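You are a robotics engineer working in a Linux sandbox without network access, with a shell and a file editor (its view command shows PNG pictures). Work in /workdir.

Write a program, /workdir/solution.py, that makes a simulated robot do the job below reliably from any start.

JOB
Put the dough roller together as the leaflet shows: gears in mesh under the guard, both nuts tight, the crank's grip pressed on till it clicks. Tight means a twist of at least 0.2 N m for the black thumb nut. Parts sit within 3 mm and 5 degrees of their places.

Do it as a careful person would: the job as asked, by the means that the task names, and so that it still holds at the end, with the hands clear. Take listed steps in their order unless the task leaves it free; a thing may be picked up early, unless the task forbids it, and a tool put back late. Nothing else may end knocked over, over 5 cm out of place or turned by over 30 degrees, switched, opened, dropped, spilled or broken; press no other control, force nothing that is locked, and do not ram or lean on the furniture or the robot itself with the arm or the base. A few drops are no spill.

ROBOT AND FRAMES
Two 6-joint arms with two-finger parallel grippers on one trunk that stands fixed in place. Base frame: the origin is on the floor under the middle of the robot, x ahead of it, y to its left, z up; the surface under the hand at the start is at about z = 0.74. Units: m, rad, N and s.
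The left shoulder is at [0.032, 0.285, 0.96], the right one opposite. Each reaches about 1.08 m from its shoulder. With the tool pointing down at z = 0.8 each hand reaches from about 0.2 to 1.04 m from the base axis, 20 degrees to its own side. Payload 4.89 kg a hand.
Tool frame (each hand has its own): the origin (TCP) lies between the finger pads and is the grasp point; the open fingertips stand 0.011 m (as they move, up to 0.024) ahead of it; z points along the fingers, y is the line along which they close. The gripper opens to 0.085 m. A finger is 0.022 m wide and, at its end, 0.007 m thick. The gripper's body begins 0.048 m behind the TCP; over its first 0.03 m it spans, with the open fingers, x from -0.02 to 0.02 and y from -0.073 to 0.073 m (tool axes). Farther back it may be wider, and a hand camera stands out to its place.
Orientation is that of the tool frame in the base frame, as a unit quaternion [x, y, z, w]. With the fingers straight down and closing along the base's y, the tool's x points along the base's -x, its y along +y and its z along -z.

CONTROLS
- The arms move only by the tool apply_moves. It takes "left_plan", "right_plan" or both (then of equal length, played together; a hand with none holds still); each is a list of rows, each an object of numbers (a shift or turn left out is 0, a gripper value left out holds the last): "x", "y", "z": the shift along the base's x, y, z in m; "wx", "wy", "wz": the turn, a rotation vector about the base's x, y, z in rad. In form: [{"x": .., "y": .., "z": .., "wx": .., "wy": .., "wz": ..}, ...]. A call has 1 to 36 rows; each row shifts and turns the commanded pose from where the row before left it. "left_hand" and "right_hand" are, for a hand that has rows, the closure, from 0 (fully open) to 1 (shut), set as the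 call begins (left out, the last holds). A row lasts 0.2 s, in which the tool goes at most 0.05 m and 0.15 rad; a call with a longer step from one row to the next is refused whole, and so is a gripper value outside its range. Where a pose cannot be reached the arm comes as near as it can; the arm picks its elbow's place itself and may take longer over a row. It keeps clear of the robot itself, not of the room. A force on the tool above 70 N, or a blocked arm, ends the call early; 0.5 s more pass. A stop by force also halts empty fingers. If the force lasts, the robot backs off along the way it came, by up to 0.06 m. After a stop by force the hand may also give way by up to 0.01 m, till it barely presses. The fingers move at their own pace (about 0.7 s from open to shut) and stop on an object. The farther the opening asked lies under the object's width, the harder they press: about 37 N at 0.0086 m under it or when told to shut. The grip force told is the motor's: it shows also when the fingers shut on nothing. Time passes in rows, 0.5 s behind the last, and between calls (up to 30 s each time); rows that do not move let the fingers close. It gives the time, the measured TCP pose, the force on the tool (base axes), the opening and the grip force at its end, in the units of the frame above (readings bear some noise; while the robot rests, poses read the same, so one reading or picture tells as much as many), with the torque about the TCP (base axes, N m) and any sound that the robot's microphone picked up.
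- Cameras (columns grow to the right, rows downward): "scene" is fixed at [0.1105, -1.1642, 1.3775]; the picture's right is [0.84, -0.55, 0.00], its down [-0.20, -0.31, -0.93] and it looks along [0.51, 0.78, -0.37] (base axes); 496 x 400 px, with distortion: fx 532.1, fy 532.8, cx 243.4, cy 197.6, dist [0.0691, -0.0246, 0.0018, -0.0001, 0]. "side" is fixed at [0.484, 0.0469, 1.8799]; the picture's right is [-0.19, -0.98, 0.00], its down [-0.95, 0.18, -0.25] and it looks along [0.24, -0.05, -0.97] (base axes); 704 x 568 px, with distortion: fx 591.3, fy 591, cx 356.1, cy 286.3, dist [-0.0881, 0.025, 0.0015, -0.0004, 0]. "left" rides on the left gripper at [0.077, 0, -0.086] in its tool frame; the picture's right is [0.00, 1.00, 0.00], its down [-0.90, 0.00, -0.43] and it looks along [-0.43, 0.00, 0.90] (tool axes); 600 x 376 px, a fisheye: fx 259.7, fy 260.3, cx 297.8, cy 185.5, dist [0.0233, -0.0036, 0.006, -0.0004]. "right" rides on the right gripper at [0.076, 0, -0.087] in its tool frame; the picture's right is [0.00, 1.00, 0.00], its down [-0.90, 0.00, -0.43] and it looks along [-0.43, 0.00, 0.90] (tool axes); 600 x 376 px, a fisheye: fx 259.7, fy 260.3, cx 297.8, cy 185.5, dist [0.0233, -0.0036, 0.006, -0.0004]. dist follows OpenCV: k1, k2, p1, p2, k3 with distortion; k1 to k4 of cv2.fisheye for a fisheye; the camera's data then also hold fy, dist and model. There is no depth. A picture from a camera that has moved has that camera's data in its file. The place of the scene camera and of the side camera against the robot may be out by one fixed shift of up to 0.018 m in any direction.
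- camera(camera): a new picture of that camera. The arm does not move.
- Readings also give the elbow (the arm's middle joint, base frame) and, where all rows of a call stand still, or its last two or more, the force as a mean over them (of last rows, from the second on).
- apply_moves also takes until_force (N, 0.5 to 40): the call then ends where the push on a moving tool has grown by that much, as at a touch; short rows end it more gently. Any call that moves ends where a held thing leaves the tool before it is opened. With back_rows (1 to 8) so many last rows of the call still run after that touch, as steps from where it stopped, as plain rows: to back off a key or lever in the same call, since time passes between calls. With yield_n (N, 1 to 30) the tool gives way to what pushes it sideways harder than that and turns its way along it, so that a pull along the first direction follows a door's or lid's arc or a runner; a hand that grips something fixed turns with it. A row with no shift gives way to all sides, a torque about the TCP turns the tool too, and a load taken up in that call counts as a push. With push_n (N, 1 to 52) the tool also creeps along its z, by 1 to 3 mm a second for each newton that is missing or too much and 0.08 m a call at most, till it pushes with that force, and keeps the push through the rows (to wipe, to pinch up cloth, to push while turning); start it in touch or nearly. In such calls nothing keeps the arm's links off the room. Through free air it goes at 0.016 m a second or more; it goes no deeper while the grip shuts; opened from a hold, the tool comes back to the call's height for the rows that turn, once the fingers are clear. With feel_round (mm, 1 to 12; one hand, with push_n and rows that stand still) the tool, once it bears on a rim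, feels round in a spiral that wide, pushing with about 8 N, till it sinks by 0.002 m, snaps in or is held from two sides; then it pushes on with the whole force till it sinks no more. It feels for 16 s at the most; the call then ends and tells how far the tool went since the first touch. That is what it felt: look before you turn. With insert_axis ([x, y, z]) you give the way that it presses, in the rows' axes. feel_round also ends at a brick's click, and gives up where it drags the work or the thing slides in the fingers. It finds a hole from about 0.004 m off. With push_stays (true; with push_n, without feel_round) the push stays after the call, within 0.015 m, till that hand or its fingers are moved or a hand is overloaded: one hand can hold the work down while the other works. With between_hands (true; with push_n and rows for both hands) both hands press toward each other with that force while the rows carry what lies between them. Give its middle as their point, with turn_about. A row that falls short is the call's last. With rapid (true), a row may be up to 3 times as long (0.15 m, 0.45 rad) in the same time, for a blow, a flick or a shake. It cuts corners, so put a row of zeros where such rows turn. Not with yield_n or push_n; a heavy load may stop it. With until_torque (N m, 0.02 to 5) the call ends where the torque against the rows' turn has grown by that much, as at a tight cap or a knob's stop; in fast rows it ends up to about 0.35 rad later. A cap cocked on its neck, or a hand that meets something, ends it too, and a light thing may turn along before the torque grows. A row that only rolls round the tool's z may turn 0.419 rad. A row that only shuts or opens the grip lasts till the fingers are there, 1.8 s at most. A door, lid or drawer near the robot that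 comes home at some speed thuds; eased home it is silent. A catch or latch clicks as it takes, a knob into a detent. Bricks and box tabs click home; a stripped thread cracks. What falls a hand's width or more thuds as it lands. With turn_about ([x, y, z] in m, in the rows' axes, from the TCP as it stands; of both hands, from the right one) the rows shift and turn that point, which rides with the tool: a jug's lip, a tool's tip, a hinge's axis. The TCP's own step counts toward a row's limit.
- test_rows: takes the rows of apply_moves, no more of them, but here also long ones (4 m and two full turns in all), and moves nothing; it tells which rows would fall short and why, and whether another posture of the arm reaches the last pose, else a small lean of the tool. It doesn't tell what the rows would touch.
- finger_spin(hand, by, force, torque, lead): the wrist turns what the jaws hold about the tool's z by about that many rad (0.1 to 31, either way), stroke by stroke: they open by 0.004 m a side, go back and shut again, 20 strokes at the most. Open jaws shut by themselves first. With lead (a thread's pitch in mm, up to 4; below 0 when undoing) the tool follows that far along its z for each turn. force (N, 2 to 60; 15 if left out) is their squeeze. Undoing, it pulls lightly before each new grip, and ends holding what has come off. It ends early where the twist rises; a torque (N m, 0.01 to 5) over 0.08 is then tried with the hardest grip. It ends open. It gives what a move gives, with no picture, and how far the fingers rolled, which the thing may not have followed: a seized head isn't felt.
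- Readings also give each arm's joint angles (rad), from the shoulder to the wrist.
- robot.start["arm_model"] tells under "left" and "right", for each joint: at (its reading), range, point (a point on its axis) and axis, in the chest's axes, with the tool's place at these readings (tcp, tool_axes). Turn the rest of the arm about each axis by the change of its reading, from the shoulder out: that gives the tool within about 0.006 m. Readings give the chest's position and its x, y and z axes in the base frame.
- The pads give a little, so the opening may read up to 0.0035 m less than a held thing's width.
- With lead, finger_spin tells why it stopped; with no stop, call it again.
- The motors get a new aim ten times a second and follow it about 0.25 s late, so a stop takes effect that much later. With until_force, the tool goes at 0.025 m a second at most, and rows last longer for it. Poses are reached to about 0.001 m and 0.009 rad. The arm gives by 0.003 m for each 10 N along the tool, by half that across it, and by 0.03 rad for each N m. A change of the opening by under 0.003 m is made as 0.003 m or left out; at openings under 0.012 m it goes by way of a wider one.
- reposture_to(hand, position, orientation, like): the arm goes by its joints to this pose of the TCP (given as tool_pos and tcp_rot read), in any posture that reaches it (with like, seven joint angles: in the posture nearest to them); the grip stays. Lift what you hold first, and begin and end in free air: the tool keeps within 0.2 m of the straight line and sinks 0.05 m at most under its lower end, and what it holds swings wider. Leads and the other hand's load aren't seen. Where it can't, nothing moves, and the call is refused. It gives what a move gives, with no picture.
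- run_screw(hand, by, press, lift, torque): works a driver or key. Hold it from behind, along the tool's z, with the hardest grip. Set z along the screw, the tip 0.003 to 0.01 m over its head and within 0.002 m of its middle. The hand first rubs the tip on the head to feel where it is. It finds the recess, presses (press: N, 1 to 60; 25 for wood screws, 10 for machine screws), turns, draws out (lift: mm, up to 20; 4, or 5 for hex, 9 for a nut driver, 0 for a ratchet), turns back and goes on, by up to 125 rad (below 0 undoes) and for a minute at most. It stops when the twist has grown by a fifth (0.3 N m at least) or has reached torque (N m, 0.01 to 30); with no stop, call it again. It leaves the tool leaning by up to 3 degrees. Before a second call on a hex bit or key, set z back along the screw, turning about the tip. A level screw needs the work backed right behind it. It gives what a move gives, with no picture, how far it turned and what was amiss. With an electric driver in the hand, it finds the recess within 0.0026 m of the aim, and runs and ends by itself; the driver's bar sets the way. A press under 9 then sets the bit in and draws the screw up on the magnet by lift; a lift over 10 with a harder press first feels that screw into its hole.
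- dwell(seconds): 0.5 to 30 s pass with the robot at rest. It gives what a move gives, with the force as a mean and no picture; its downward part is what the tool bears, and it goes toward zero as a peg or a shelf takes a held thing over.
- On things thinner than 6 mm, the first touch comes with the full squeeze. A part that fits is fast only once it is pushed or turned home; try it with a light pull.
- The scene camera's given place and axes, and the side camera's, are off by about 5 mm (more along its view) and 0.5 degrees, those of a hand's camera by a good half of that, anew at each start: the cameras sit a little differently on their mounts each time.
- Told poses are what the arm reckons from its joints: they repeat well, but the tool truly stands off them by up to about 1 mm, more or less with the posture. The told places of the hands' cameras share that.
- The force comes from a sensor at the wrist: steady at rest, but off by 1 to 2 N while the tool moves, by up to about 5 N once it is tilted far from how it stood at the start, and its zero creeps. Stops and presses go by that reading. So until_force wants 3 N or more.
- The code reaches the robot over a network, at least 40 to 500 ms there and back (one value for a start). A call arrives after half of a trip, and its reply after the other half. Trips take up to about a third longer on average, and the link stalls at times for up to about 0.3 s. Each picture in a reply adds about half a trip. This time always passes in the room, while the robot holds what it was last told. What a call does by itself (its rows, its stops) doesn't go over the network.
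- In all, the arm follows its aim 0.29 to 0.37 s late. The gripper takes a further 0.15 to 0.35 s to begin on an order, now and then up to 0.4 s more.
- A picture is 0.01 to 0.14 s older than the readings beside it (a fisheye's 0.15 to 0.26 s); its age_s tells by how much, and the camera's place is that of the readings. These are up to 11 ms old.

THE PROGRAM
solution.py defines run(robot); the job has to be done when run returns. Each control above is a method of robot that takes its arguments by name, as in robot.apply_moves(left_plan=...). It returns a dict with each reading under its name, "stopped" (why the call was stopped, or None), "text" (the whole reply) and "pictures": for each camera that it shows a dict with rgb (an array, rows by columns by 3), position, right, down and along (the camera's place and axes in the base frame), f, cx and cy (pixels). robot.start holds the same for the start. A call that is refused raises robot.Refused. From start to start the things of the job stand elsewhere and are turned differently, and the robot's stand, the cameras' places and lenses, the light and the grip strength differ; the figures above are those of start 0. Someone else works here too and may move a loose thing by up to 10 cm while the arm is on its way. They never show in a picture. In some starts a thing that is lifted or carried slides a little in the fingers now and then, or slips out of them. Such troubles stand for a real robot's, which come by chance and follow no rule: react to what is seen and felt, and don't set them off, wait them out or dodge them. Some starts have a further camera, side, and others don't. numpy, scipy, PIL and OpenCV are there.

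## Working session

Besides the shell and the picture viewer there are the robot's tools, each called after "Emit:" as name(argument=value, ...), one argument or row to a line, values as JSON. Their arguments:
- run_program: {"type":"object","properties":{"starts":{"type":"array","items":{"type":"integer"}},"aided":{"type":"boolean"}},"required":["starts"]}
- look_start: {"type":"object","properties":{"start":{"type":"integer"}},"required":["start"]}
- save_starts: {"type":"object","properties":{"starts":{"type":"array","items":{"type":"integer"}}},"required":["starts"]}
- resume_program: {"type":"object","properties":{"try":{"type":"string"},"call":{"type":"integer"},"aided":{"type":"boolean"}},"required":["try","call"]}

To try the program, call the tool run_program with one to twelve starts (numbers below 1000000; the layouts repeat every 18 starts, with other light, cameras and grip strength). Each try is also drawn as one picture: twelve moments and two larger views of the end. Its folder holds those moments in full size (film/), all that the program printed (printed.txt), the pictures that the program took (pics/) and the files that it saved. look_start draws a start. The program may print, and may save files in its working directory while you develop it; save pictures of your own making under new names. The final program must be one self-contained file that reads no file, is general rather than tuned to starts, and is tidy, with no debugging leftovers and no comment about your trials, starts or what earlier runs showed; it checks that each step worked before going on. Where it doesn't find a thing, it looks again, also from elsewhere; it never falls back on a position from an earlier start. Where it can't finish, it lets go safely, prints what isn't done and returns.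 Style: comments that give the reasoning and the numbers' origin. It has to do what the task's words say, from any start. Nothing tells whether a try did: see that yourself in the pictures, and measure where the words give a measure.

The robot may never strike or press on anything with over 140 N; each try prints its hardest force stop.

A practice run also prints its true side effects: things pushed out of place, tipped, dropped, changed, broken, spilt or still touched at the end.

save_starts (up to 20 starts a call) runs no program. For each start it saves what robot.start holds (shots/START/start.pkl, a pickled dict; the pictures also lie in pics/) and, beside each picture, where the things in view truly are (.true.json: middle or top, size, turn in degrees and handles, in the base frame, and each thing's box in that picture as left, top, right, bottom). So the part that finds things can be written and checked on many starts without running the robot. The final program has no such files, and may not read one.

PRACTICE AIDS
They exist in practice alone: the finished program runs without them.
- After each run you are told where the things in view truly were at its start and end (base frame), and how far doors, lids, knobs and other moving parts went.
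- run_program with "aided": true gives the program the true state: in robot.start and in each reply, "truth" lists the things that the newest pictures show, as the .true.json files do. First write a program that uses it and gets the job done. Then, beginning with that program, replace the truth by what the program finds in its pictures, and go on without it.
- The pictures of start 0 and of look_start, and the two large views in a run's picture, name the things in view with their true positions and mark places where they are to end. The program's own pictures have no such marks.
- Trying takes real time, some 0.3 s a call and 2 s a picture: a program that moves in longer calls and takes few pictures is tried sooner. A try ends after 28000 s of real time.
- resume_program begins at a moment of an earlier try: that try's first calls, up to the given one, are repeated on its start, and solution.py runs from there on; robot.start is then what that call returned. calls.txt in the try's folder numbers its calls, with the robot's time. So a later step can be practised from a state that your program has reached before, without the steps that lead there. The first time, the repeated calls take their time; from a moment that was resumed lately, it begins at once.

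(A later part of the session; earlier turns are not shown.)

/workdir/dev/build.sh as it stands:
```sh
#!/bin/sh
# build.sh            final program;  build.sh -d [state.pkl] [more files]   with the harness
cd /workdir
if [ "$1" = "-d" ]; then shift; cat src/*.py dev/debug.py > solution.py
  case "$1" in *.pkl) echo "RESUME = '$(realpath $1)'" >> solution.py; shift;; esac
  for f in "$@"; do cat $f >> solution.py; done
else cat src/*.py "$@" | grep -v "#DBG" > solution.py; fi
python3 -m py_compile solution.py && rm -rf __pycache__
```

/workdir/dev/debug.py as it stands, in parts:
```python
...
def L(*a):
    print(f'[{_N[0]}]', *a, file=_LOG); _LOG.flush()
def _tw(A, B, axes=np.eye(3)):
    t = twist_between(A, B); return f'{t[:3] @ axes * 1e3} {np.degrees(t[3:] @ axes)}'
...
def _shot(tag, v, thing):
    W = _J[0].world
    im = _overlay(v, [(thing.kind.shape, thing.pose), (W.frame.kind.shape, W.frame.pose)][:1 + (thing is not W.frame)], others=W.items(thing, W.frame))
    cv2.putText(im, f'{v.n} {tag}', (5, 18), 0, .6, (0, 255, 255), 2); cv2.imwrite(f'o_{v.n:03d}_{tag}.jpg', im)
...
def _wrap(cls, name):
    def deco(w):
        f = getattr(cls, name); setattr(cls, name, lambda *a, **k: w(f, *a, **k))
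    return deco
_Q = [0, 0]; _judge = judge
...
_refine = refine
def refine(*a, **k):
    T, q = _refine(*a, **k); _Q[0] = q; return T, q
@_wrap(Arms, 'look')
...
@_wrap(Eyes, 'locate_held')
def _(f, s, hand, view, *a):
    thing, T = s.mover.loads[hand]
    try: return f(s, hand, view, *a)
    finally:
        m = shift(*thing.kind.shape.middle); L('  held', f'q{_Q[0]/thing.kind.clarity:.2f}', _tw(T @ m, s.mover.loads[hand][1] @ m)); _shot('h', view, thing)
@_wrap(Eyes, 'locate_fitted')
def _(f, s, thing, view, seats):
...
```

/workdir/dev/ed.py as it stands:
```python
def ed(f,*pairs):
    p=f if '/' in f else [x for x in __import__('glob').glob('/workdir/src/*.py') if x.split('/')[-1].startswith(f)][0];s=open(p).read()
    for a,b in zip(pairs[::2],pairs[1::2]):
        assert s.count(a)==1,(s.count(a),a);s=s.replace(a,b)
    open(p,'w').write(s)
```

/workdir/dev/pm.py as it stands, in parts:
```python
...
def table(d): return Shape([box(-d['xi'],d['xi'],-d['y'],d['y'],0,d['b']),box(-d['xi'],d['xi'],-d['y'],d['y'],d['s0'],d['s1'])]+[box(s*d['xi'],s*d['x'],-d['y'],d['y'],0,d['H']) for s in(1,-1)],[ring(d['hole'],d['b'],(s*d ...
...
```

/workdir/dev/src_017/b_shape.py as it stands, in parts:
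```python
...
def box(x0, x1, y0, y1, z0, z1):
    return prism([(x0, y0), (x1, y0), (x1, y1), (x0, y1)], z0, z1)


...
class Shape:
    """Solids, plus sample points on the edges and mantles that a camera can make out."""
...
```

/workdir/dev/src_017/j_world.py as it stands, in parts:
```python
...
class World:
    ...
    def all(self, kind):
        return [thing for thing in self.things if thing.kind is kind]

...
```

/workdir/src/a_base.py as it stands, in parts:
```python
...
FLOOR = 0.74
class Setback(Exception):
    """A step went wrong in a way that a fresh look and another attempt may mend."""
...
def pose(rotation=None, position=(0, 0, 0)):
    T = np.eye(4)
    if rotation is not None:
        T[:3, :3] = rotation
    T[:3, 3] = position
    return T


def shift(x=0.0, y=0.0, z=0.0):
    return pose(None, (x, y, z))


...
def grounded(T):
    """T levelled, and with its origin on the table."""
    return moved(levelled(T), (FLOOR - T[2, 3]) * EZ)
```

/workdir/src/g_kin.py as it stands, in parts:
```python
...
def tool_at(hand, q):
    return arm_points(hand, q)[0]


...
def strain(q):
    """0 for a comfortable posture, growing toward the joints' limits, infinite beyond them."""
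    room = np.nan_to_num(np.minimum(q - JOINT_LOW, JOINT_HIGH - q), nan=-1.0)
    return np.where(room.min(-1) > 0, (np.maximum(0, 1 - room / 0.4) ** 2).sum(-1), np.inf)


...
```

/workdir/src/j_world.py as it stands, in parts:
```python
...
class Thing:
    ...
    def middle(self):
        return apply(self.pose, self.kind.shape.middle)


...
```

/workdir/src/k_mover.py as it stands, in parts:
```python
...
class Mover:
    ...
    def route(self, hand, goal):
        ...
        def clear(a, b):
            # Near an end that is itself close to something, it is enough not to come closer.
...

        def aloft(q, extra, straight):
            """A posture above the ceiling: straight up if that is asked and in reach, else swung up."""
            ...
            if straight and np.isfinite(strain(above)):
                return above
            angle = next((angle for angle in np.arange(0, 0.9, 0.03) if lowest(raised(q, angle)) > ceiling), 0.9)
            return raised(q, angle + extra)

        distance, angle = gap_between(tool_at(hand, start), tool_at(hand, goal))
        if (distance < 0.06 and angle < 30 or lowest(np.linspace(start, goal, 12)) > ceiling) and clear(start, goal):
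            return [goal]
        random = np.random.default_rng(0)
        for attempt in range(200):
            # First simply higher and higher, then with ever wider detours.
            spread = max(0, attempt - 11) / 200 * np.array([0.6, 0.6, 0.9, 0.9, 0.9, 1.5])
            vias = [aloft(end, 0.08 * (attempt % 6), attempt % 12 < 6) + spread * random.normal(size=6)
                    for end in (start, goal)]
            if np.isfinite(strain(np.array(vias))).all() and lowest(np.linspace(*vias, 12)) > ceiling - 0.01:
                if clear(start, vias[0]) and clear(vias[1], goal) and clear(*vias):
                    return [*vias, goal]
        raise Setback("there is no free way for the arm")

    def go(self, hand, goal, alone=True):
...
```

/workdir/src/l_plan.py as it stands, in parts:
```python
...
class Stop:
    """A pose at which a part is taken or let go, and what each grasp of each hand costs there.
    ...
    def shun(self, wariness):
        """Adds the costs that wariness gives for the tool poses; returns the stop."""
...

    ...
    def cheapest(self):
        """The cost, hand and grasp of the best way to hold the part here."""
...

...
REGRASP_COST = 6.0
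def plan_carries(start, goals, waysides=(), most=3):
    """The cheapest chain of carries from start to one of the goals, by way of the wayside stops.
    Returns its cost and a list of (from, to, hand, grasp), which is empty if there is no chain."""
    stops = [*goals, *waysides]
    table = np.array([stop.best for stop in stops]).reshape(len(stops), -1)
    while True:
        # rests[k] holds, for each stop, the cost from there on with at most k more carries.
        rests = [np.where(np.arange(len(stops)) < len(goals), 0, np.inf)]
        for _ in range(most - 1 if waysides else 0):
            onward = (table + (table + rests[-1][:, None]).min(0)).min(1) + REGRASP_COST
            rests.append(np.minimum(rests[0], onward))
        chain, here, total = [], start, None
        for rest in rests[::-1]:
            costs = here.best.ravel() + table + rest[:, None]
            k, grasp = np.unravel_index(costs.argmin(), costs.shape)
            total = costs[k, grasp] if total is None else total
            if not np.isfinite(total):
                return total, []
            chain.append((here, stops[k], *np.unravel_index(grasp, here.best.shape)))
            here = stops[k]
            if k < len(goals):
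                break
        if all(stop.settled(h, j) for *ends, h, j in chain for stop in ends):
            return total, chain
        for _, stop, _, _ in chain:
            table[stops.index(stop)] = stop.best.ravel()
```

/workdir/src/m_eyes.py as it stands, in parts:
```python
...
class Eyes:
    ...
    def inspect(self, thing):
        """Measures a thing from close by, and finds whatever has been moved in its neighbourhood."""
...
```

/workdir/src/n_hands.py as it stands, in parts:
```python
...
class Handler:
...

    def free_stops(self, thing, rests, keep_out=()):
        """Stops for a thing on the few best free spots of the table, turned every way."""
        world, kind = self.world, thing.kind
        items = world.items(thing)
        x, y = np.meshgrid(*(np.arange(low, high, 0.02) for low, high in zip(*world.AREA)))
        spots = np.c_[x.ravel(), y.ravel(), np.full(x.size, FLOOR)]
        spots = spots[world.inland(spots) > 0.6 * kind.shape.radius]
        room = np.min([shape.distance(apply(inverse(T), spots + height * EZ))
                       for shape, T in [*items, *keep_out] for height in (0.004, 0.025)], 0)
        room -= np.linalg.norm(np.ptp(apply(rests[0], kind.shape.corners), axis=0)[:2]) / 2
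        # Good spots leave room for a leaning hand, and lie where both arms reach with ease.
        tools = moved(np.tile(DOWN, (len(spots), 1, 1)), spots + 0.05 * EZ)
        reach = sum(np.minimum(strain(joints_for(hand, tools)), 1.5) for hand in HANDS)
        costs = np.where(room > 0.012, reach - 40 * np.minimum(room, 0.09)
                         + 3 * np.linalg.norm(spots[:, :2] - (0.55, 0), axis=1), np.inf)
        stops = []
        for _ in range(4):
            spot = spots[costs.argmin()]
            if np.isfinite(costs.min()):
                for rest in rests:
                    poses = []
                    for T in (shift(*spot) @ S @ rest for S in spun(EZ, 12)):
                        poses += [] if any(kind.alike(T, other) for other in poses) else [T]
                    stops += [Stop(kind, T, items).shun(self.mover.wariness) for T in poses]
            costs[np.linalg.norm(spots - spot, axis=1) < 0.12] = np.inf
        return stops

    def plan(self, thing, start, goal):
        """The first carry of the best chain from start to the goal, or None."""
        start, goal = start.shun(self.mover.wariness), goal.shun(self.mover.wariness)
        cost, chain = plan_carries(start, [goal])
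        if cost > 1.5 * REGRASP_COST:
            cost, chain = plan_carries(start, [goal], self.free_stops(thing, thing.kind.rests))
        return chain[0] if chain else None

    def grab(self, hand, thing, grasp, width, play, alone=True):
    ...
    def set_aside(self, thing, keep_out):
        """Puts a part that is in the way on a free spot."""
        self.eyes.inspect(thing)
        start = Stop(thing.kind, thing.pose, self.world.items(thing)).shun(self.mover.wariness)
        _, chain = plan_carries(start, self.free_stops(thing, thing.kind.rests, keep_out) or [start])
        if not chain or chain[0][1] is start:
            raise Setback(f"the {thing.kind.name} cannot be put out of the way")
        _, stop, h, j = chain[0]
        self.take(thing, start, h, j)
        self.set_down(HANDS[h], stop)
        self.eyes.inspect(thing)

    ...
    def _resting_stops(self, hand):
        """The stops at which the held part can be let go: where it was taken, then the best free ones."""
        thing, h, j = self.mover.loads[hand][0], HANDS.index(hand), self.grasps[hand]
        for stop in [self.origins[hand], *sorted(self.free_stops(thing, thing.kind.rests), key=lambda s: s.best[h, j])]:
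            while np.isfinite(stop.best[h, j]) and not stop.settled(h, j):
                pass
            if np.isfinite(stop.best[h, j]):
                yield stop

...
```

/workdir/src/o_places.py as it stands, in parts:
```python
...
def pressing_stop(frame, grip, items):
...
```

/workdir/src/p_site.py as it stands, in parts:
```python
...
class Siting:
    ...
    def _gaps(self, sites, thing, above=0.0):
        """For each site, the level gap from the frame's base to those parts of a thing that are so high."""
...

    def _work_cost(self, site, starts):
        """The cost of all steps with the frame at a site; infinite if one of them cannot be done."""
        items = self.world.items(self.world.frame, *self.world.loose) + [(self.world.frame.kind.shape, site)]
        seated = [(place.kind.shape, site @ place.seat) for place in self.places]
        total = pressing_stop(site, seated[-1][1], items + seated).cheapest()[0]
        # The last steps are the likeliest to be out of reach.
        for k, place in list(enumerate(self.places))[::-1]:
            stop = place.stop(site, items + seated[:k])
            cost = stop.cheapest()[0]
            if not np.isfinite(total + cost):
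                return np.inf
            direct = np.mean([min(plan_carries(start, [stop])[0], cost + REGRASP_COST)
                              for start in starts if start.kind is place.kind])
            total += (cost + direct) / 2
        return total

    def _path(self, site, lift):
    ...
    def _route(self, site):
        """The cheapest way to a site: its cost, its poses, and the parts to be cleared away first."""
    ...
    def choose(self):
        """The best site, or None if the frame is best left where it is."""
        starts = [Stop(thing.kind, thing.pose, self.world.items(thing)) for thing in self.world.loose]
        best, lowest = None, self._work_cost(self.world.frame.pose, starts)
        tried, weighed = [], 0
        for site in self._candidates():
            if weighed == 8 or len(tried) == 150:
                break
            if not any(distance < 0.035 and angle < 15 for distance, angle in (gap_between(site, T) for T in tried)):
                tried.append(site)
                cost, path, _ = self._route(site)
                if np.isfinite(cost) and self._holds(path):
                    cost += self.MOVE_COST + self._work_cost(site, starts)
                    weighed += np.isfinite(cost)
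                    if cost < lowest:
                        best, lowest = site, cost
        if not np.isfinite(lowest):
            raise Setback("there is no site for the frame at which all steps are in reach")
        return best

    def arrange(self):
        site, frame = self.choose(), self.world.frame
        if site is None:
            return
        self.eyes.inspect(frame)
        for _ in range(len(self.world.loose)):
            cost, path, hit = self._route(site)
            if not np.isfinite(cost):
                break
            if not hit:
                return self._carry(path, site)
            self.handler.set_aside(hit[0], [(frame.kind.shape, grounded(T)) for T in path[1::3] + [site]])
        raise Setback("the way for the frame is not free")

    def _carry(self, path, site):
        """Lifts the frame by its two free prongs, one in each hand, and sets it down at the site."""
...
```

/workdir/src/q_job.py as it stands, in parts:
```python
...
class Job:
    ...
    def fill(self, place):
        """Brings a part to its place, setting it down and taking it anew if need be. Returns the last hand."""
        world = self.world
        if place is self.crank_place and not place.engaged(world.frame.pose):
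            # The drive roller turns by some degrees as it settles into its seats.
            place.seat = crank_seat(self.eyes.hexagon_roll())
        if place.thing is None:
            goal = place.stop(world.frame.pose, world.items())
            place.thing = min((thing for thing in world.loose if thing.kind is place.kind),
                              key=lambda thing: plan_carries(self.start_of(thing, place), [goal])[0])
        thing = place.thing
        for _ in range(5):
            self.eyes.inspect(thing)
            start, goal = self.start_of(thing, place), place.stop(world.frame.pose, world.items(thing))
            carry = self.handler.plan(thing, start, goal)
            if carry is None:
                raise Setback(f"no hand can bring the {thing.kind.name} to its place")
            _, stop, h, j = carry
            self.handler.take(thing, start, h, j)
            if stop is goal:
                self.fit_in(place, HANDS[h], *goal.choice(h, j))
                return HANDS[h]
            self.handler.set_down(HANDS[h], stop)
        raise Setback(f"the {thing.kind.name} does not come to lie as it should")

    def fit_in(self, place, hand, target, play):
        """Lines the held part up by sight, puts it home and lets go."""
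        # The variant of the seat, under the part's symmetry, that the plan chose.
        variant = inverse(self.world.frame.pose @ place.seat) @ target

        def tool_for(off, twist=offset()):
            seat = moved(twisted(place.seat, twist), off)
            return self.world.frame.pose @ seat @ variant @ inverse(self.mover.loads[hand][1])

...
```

```bash
cd /workdir && cat > dev/t.py <<'E'
from ed import ed
ed('k_', '''        random = np.random.default_rng(0)
        for attempt in range(200):
            # First simply higher and higher, then with ever wider detours.
            spread = max(0, attempt - 11) / 200 * np.array([0.6, 0.6, 0.9, 0.9, 0.9, 1.5])
            vias = [aloft(end, 0.08 * (attempt % 6), attempt % 12 < 6) + spread * random.normal(size=6)
                    for end in (start, goal)]
            if np.isfinite(strain(np.array(vias))).all() and lowest(np.linspace(*vias, 12)) > ceiling - 0.01:
                if clear(start, vias[0]) and clear(vias[1], goal) and clear(*vias):
                    return [*vias, goal]
        raise Setback("there is no free way for the arm")
''', '''        # Ways grow from both ends until two of them can be joined: first simply higher and higher,
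        # then with ever wider detours.
        random, trees = np.random.default_rng(0), ([[start]], [[goal]])
        for attempt, (own, other) in itertools.product(range(250), (trees, trees[::-1])):
            spread = max(0, attempt - 11) / 250 * np.array([0.6, 0.6, 0.9, 0.9, 0.9, 1.5])
            way = own[random.integers(len(own)) if attempt > 40 and attempt % 2 else 0]
            via = aloft(way[-1], 0.08 * (attempt % 6), attempt % 12 < 6) + spread * random.normal(size=6)
            if np.isfinite(strain(via)) and lowest(via) > ceiling - 0.01 and clear(way[-1], via):
                own.append(way + [via])
                for back in other[1:][-2:]:
                    if lowest(np.linspace(via, back[-1], 12)) > ceiling - 0.01 and clear(via, back[-1]):
                        whole = own[-1] + back[::-1]
                        return whole[1:] if own is trees[0] else whole[-2::-1]
        self.troubles.append(tool_at(hand, goal))
        raise Setback("there is no free way for the arm")
''')
ed('p_', '''    def _work_cost(self, site, starts):
        """The cost of all steps with the frame at a site; infinite if one of them cannot be done."""
        items = self.world.items(self.world.frame, *self.world.loose) + [(self.world.frame.kind.shape, site)]
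        seated = [(place.kind.shape, site @ place.seat) for place in self.places]
        total = pressing_stop(site, seated[-1][1], items + seated).cheapest()[0]
        # The last steps are the likeliest to be out of reach.
        for k, place in list(enumerate(self.places))[::-1]:
            stop = place.stop(site, items + seated[:k])
            cost = stop.cheapest()[0]
            if not np.isfinite(total + cost):
                return np.inf
            direct = np.mean([min(plan_carries(start, [stop])[0], cost + REGRASP_COST)
                              for start in starts if start.kind is place.kind])
            total += (cost + direct) / 2
        return total
''', '''    def _machine(self, site, steps=None):
        """The fixtures, and the frame at a site with the parts of so many steps."""
        frame = self.world.frame
        return (self.world.items(frame, *self.world.loose) + [(frame.kind.shape, site)]
                + [(place.kind.shape, site @ place.seat) for place in self.places[:steps]])

    def _work_cost(self, site, starts, waysides):
        """The cost of all steps with the frame at a site; infinite if one of them cannot be done."""
        total = pressing_stop(site, site @ self.places[-1].seat, self._machine(site)).cheapest()[0]
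        # The last steps are the likeliest to be out of reach.
        stops = []
        for k, place in list(enumerate(self.places))[::-1]:
            stops.append(place.stop(site, self._machine(site, k)))
            total += stops[-1].cheapest()[0] / 2
            if not np.isfinite(total):
                return np.inf
        # A part that cannot be brought as things lie now may yet be, once its neighbours are gone.
        return total + sum(np.mean([min(best_chain(start, stop, waysides)[0], 10 * REGRASP_COST)
                                    for start in starts if start.kind is stop.kind]) for stop in stops) / 2

    def _shut_in(self, site):
        """The parts that would be hard to get at when their turn comes, with the machine grown beside them."""
        steps = {place.kind: k for k, place in enumerate(self.places)}
        return [thing for thing in self.world.loose if self._gaps(site[None], thing)[0] < 0.12
                and Stop(thing.kind, thing.pose, self._machine(site, steps[thing.kind])).cheapest()[0]
                > Stop(thing.kind, thing.pose, self.world.items(thing)).cheapest()[0] + self.CLEARING_COST]
''', '''        starts = [Stop(thing.kind, thing.pose, self.world.items(thing)) for thing in self.world.loose]
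        best, lowest = None, self._work_cost(self.world.frame.pose, starts)
''', '''        world = self.world
        starts = [Stop(thing.kind, thing.pose, world.items(*world.loose)) for thing in world.loose]
        waysides = functools.cache(lambda kind: self.handler.free_stops(world.all(kind)[0]))
        best, lowest = None, self._work_cost(world.frame.pose, starts, waysides)
''', '''self._work_cost(site, starts)
''', '''self._work_cost(site, starts, waysides)
''', '''        site, frame = self.choose(), self.world.frame
        if site is None:
            return
        self.eyes.inspect(frame)
        for _ in range(len(self.world.loose)):
            cost, path, hit = self._route(site)
            if not np.isfinite(cost):
                break
            if not hit:
                return self._carry(path, site)
            self.handler.set_aside(hit[0], [(frame.kind.shape, grounded(T)) for T in path[1::3] + [site]])
        raise Setback("the way for the frame is not free")
''', '''        """Makes room round the frame's site, and carries it there unless it is best left where it is."""
        site, frame = self.choose(), self.world.frame
        if site is not None:
            self.eyes.inspect(frame)
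        for _ in range(len(self.world.loose)):
            final = frame.pose if site is None else site
            cost, path, hit = (0, [], []) if site is None else self._route(site)
            if not np.isfinite(cost):
                break
            hit = hit or self._shut_in(final)
            if not hit:
                return site is None or self._carry(path, site)
            self.handler.set_aside(hit[0], self._machine(final) + [(frame.kind.shape, grounded(T)) for T in path[1::3]])
        raise Setback("the way for the frame is not free")
''')
ed('l_', '''            table[stops.index(stop)] = stop.best.ravel()
''', '''            table[stops.index(stop)] = stop.best.ravel()


def best_chain(start, goal, waysides):
    """The same for one goal. waysides(kind) gives the wayside stops; it is only asked if they might help."""
    cost, chain = plan_carries(start, [goal])
    return (cost, chain) if cost < 1.5 * REGRASP_COST else plan_carries(start, [goal], waysides(start.kind))
''')
ed('n_', '''    def free_stops(self, thing, rests, keep_out=()):
        """Stops for a thing on the few best free spots of the table, turned every way."""
        world, kind = self.world, thing.kind
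''', '''    def free_stops(self, thing, keep_out=()):
        """Stops for a thing on the few best free spots of the table, lying and turned every way."""
        world, kind, rests = self.world, thing.kind, thing.kind.rests
''', '''        start, goal = start.shun(self.mover.wariness), goal.shun(self.mover.wariness)
        cost, chain = plan_carries(start, [goal])
        if cost > 1.5 * REGRASP_COST:
            cost, chain = plan_carries(start, [goal], self.free_stops(thing, thing.kind.rests))
        return chain[0] if chain else None
''', '''        _, chain = best_chain(start.shun(self.mover.wariness), goal.shun(self.mover.wariness),
                              lambda _: self.free_stops(thing))
        return chain[0] if chain else None
''', 'self.free_stops(thing, thing.kind.rests, keep_out) or [start]', 'self.free_stops(thing, keep_out) or [start]',
'sorted(self.free_stops(thing, thing.kind.rests), key', 'sorted(self.free_stops(thing), key')
ed('q_', '''            if carry is None:
                raise Setback(f"no hand can bring the {thing.kind.name} to its place")
            _, stop, h, j = carry
''', '''            if carry is None:
                self.make_room(thing, goal)
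                continue
            _, stop, h, j = carry
''', '''    def fit_in(self, place''', '''    def make_room(self, thing, goal):
        """Sets aside the loose part that lies nearest to this one or to its goal."""
        spots = np.array([thing.middle, goal.pose[:3, 3]])[:, :2]
        gaps = {other: np.linalg.norm(spots - other.middle[:2], axis=1).min() - other.kind.shape.radius
                for other in self.world.loose if other is not thing}
        if min(gaps.values(), default=1) > 0.15:
            raise Setback(f"no hand can bring the {thing.kind.name} to its place")
        room = Shape([box(-120, 120, -120, 120, 0, 100)], step=500)
        self.handler.set_aside(min(gaps, key=gaps.get), [(room, shift(x, y, FLOOR)) for x, y in spots])

    def fit_in(self, place''')
ed('/workdir/dev/debug.py', '''    T, q = _refine(*a, **k); _Q[0] = q; return T, q''', '''    r = _refine(*a, **k); _Q[0] = r[1]; return r''',
'''f'q{_Q[0]/thing.kind.clarity:.2f}', _tw(T, thing.pose)); _shot('m\'''', '''f'q{_Q[0]/thing.kind.clarity:.2f} lead{thing.lead:.0f}', _tw(T, thing.pose)); _shot('m\'''',
'''def _(f, s, hand, view, *a):
    thing, T = s.mover.loads[hand]
    try: return f(s, hand, view, *a)''', '''def _(f, s, hand, view, *a, **k):
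    thing, T = s.mover.loads[hand]
    try: return f(s, hand, view, *a, **k)''',
'''@_wrap(Eyes, 'locate_fitted')''', '''@_wrap(Eyes, '_fit_held')
def _(f, s, hand, views):
    q, T, plain = r = f(s, hand, views); thing = s.mover.loads[hand][0]; _Q[0] = q * thing.kind.clarity
    if len(views) > 1:
        old, thing.pose = thing.pose, T; _shot('s', views[1], thing); thing.pose = old
    return r
@_wrap(Handler, 'set_aside')
def _(f, s, thing, *a):
    L('SET ASIDE', thing.kind.name); return f(s, thing, *a)
@_wrap(Eyes, 'locate_fitted')''')
E
(cd dev && python3 t.py); (ALL=1 python3 dev/dry.py 0 3 17 1 2 4 5 6 7 > dev/dry_a.txt 2>&1 & ALL=1 python3 dev/dry.py 8 9 10 11 12 13 14 15 16 > dev/dry_b.txt 2>&1; wait); cat dev/dry_a.txt dev/dry_b.txt | sed 's/rol:.*pla:/.. /'
```

```text
0 322 120 951s cpu25 gri:l4>4 fra:l10 fra:r20 .. r0(s74,20)>0 nut:l0(s87,26)>0 nut:l0(s101,26)>0 tab:r0(s38,20)>0 tab:r0(s86,20)>0 cra:l30(s115,26)(s102,26)>60 gri:l4(s67,32)(s67,32)>30 push:l0
3 338 122 984s cpu32 fra:l10 fra:r0 .. l0(s55,26)>0 nut:r45>45 nut:l0(s37,26)>0 nut:r30>30 nut:r0(s104,26)>0 tab:l0(s63,32)>0 tab:l0(s98,20)>0 cra:r30(s63,26)(s63,26)>60 gri:r4(s102,26)(s87,26)>30 push:l0
17 342 122 986s cpu29 fra:l0 fra:r10 .. r0(s90,32)>0 nut:l0(s9,32)>0 nut:l15>15 nut:l0(s104,26)>0 tab:l0(s87,20)>0 tab:r0>0 tab:l0(s67,26)>0 cra:l45(s70,26)(s70,26)>45 gri:l4(s64,32)(s64,32)>30 push:r0
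1 275 108 803s cpu20 .. r0(s92,20)>0 nut:l0(s41,26)>0 nut:l0(s100,26)>0 tab:r0(s66,20)>0 tab:r0(s87,26)>0 cra:l45(s106,26)(s97,26)>45 gri:l11(s88,32)(s88,32)>15 push:l0
2 327 120 981s cpu29 .. r0(s93,20)>0 nut:l0(s40,32)>0 nut:l0(s35,26)>0 tab:r0(s80,20)>0 tab:l30>30 tab:l0(s72,20)>0 cra:l0>0 cra:r30(s68,32)(s68,26)>60 gri:l4>4 gri:r11(s90,32)(s90,32)>15 push:r0
4 327 120 986s cpu23 .. l0(s63,26)>0 nut:l0(s36,32)>0 nut:l0(s36,26)>0 tab:r15(s74,20)>15 tab:r0>0 tab:l0(s88,26)>0 cra:l0>0 cra:r30(s75,26)(s75,26)>60 gri:r11(s101,32)(s91,32)>21 push:l15
5 302 114 857s cpu24 fra:l10 fra:r10 .. r0(s80,20)>0 nut:l0(s98,26)>0 nut:l0(s98,26)>0 tab:r0(s85,20)>0 tab:r0(s73,20)>0 cra:l45(s111,26)(s99,26)>45 gri:l4(s79,38)(s69,32)>30 push:l0
6 308 114 902s cpu19 fra:l10 fra:r0 .. r0(s52,20)>0 nut:l0(s103,26)>0 nut:l0(s103,26)>0 tab:l15(s75,32)>15 tab:r15(s79,20)>15 cra:l30(s117,26)(s105,26)>60 gri:l11(s91,32)(s91,32)>15 push:l0
7 301 112 907s cpu26 .. r30(s125,20)>30 nut:l0(s43,26)>0 nut:l0(s43,26)>0 tab:l15(s80,26)>15 tab:r0(s86,26)>0 cra:l0>0 cra:l45(s71,26)(s71,26)>45 gri:l4(s88,26)(s88,26)>30 push:l0
8 302 112 907s cpu27 .. r0(s78,32)>0 nut:l0(s37,26)>0 nut:l15>15 nut:l0(s104,26)>0 tab:l0(s86,20)>0 tab:r0(s87,20)>0 cra:l45(s70,26)(s70,26)>45 gri:l4(s66,32)(s66,32)>30 push:r0
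9 300 112 882s cpu23 .. r0n(s87,20)>0 nut:l0(s39,26)>0 nut:l0(s44,26)>0 tab:r0(s77,20)>0 tab:r0(s95,20)>0 cra:r30(s65,26)(s65,26)>60 gri:l4>4 gri:r11(s87,32)(s87,32)>15 push:r0
10 305 114 879s cpu20 fra:l10 fra:r0 .. l0(s101,26)>0 nut:l0(s99,26)>0 nut:l0(s99,26)>0 tab:l15(s95,26)>15 tab:r0(s71,32)>0 cra:l30(s65,26)(s65,26)>60 gri:l11(s87,32)(s87,32)>15 push:l0
11 297 112 902s cpu19 .. r15(s107,20)>15 nut:r0(s43,26)>0 nut:l0(s102,26)>0 tab:r0(s72,20)>0 tab:r15(s70,32)>15 cra:r0>0 cra:l30(s116,26)(s85,26)>60 gri:l11(s90,32)(s90,32)>15 push:l0
12 337 122 1001s cpu25 fra:l20 fra:r20 .. r0(s76,20)>0 nut:l0(s40,26)>0 nut:l0(s40,26)>0 tab:r15(s84,20)>15 tab:r30(s100,20)>30 cra:l0>0 cra:r30(s116,26)(s103,26)>60 gri:l4(s76,26)(s61,26)>30 push:l0
13 320 118 965s cpu27 fra:l10 fra:r0 .. r0(s36,26)>0 nut:l0(s105,26)>0 nut:l0(s103,26)>0 tab:r0(s82,20)>0 tab:r15(s91,20)>15 cra:l30(s112,32)(s112,32)>60 gri:l11(s91,38)(s82,32)>15 push:l0
14 296 112 865s cpu21 .. r0(s32,26)>0 nut:l0>0 nut:r0(s39,26)>0 nut:l0(s99,26)>0 tab:r0(s95,20)>0 tab:r0(s70,32)>0 cra:l30(s66,26)(s66,26)>60 gri:l11(s88,32)(s88,32)>15 push:l0
15 294 112 852s cpu19 .. r0(s74,32)>0 nut:r0(s41,26)>0 nut:l0(s101,26)>0 tab:r0(s86,20)>0 tab:r0(s79,20)>0 cra:l0>0 cra:l30(s67,26)(s67,26)>60 gri:l11(s88,32)(s89,32)>15 push:l0
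16 280 108 818s cpu18 .. r45n(s63,20)>45 nut:l0(s102,26)>0 nut:l0(s102,26)>0 tab:r0(s69,32)>0 tab:r0(s78,20)>0 cra:l30(s116,26)(s103,26)>60 gri:l18n(s70,32)(s48,26)>33 push:l0
```

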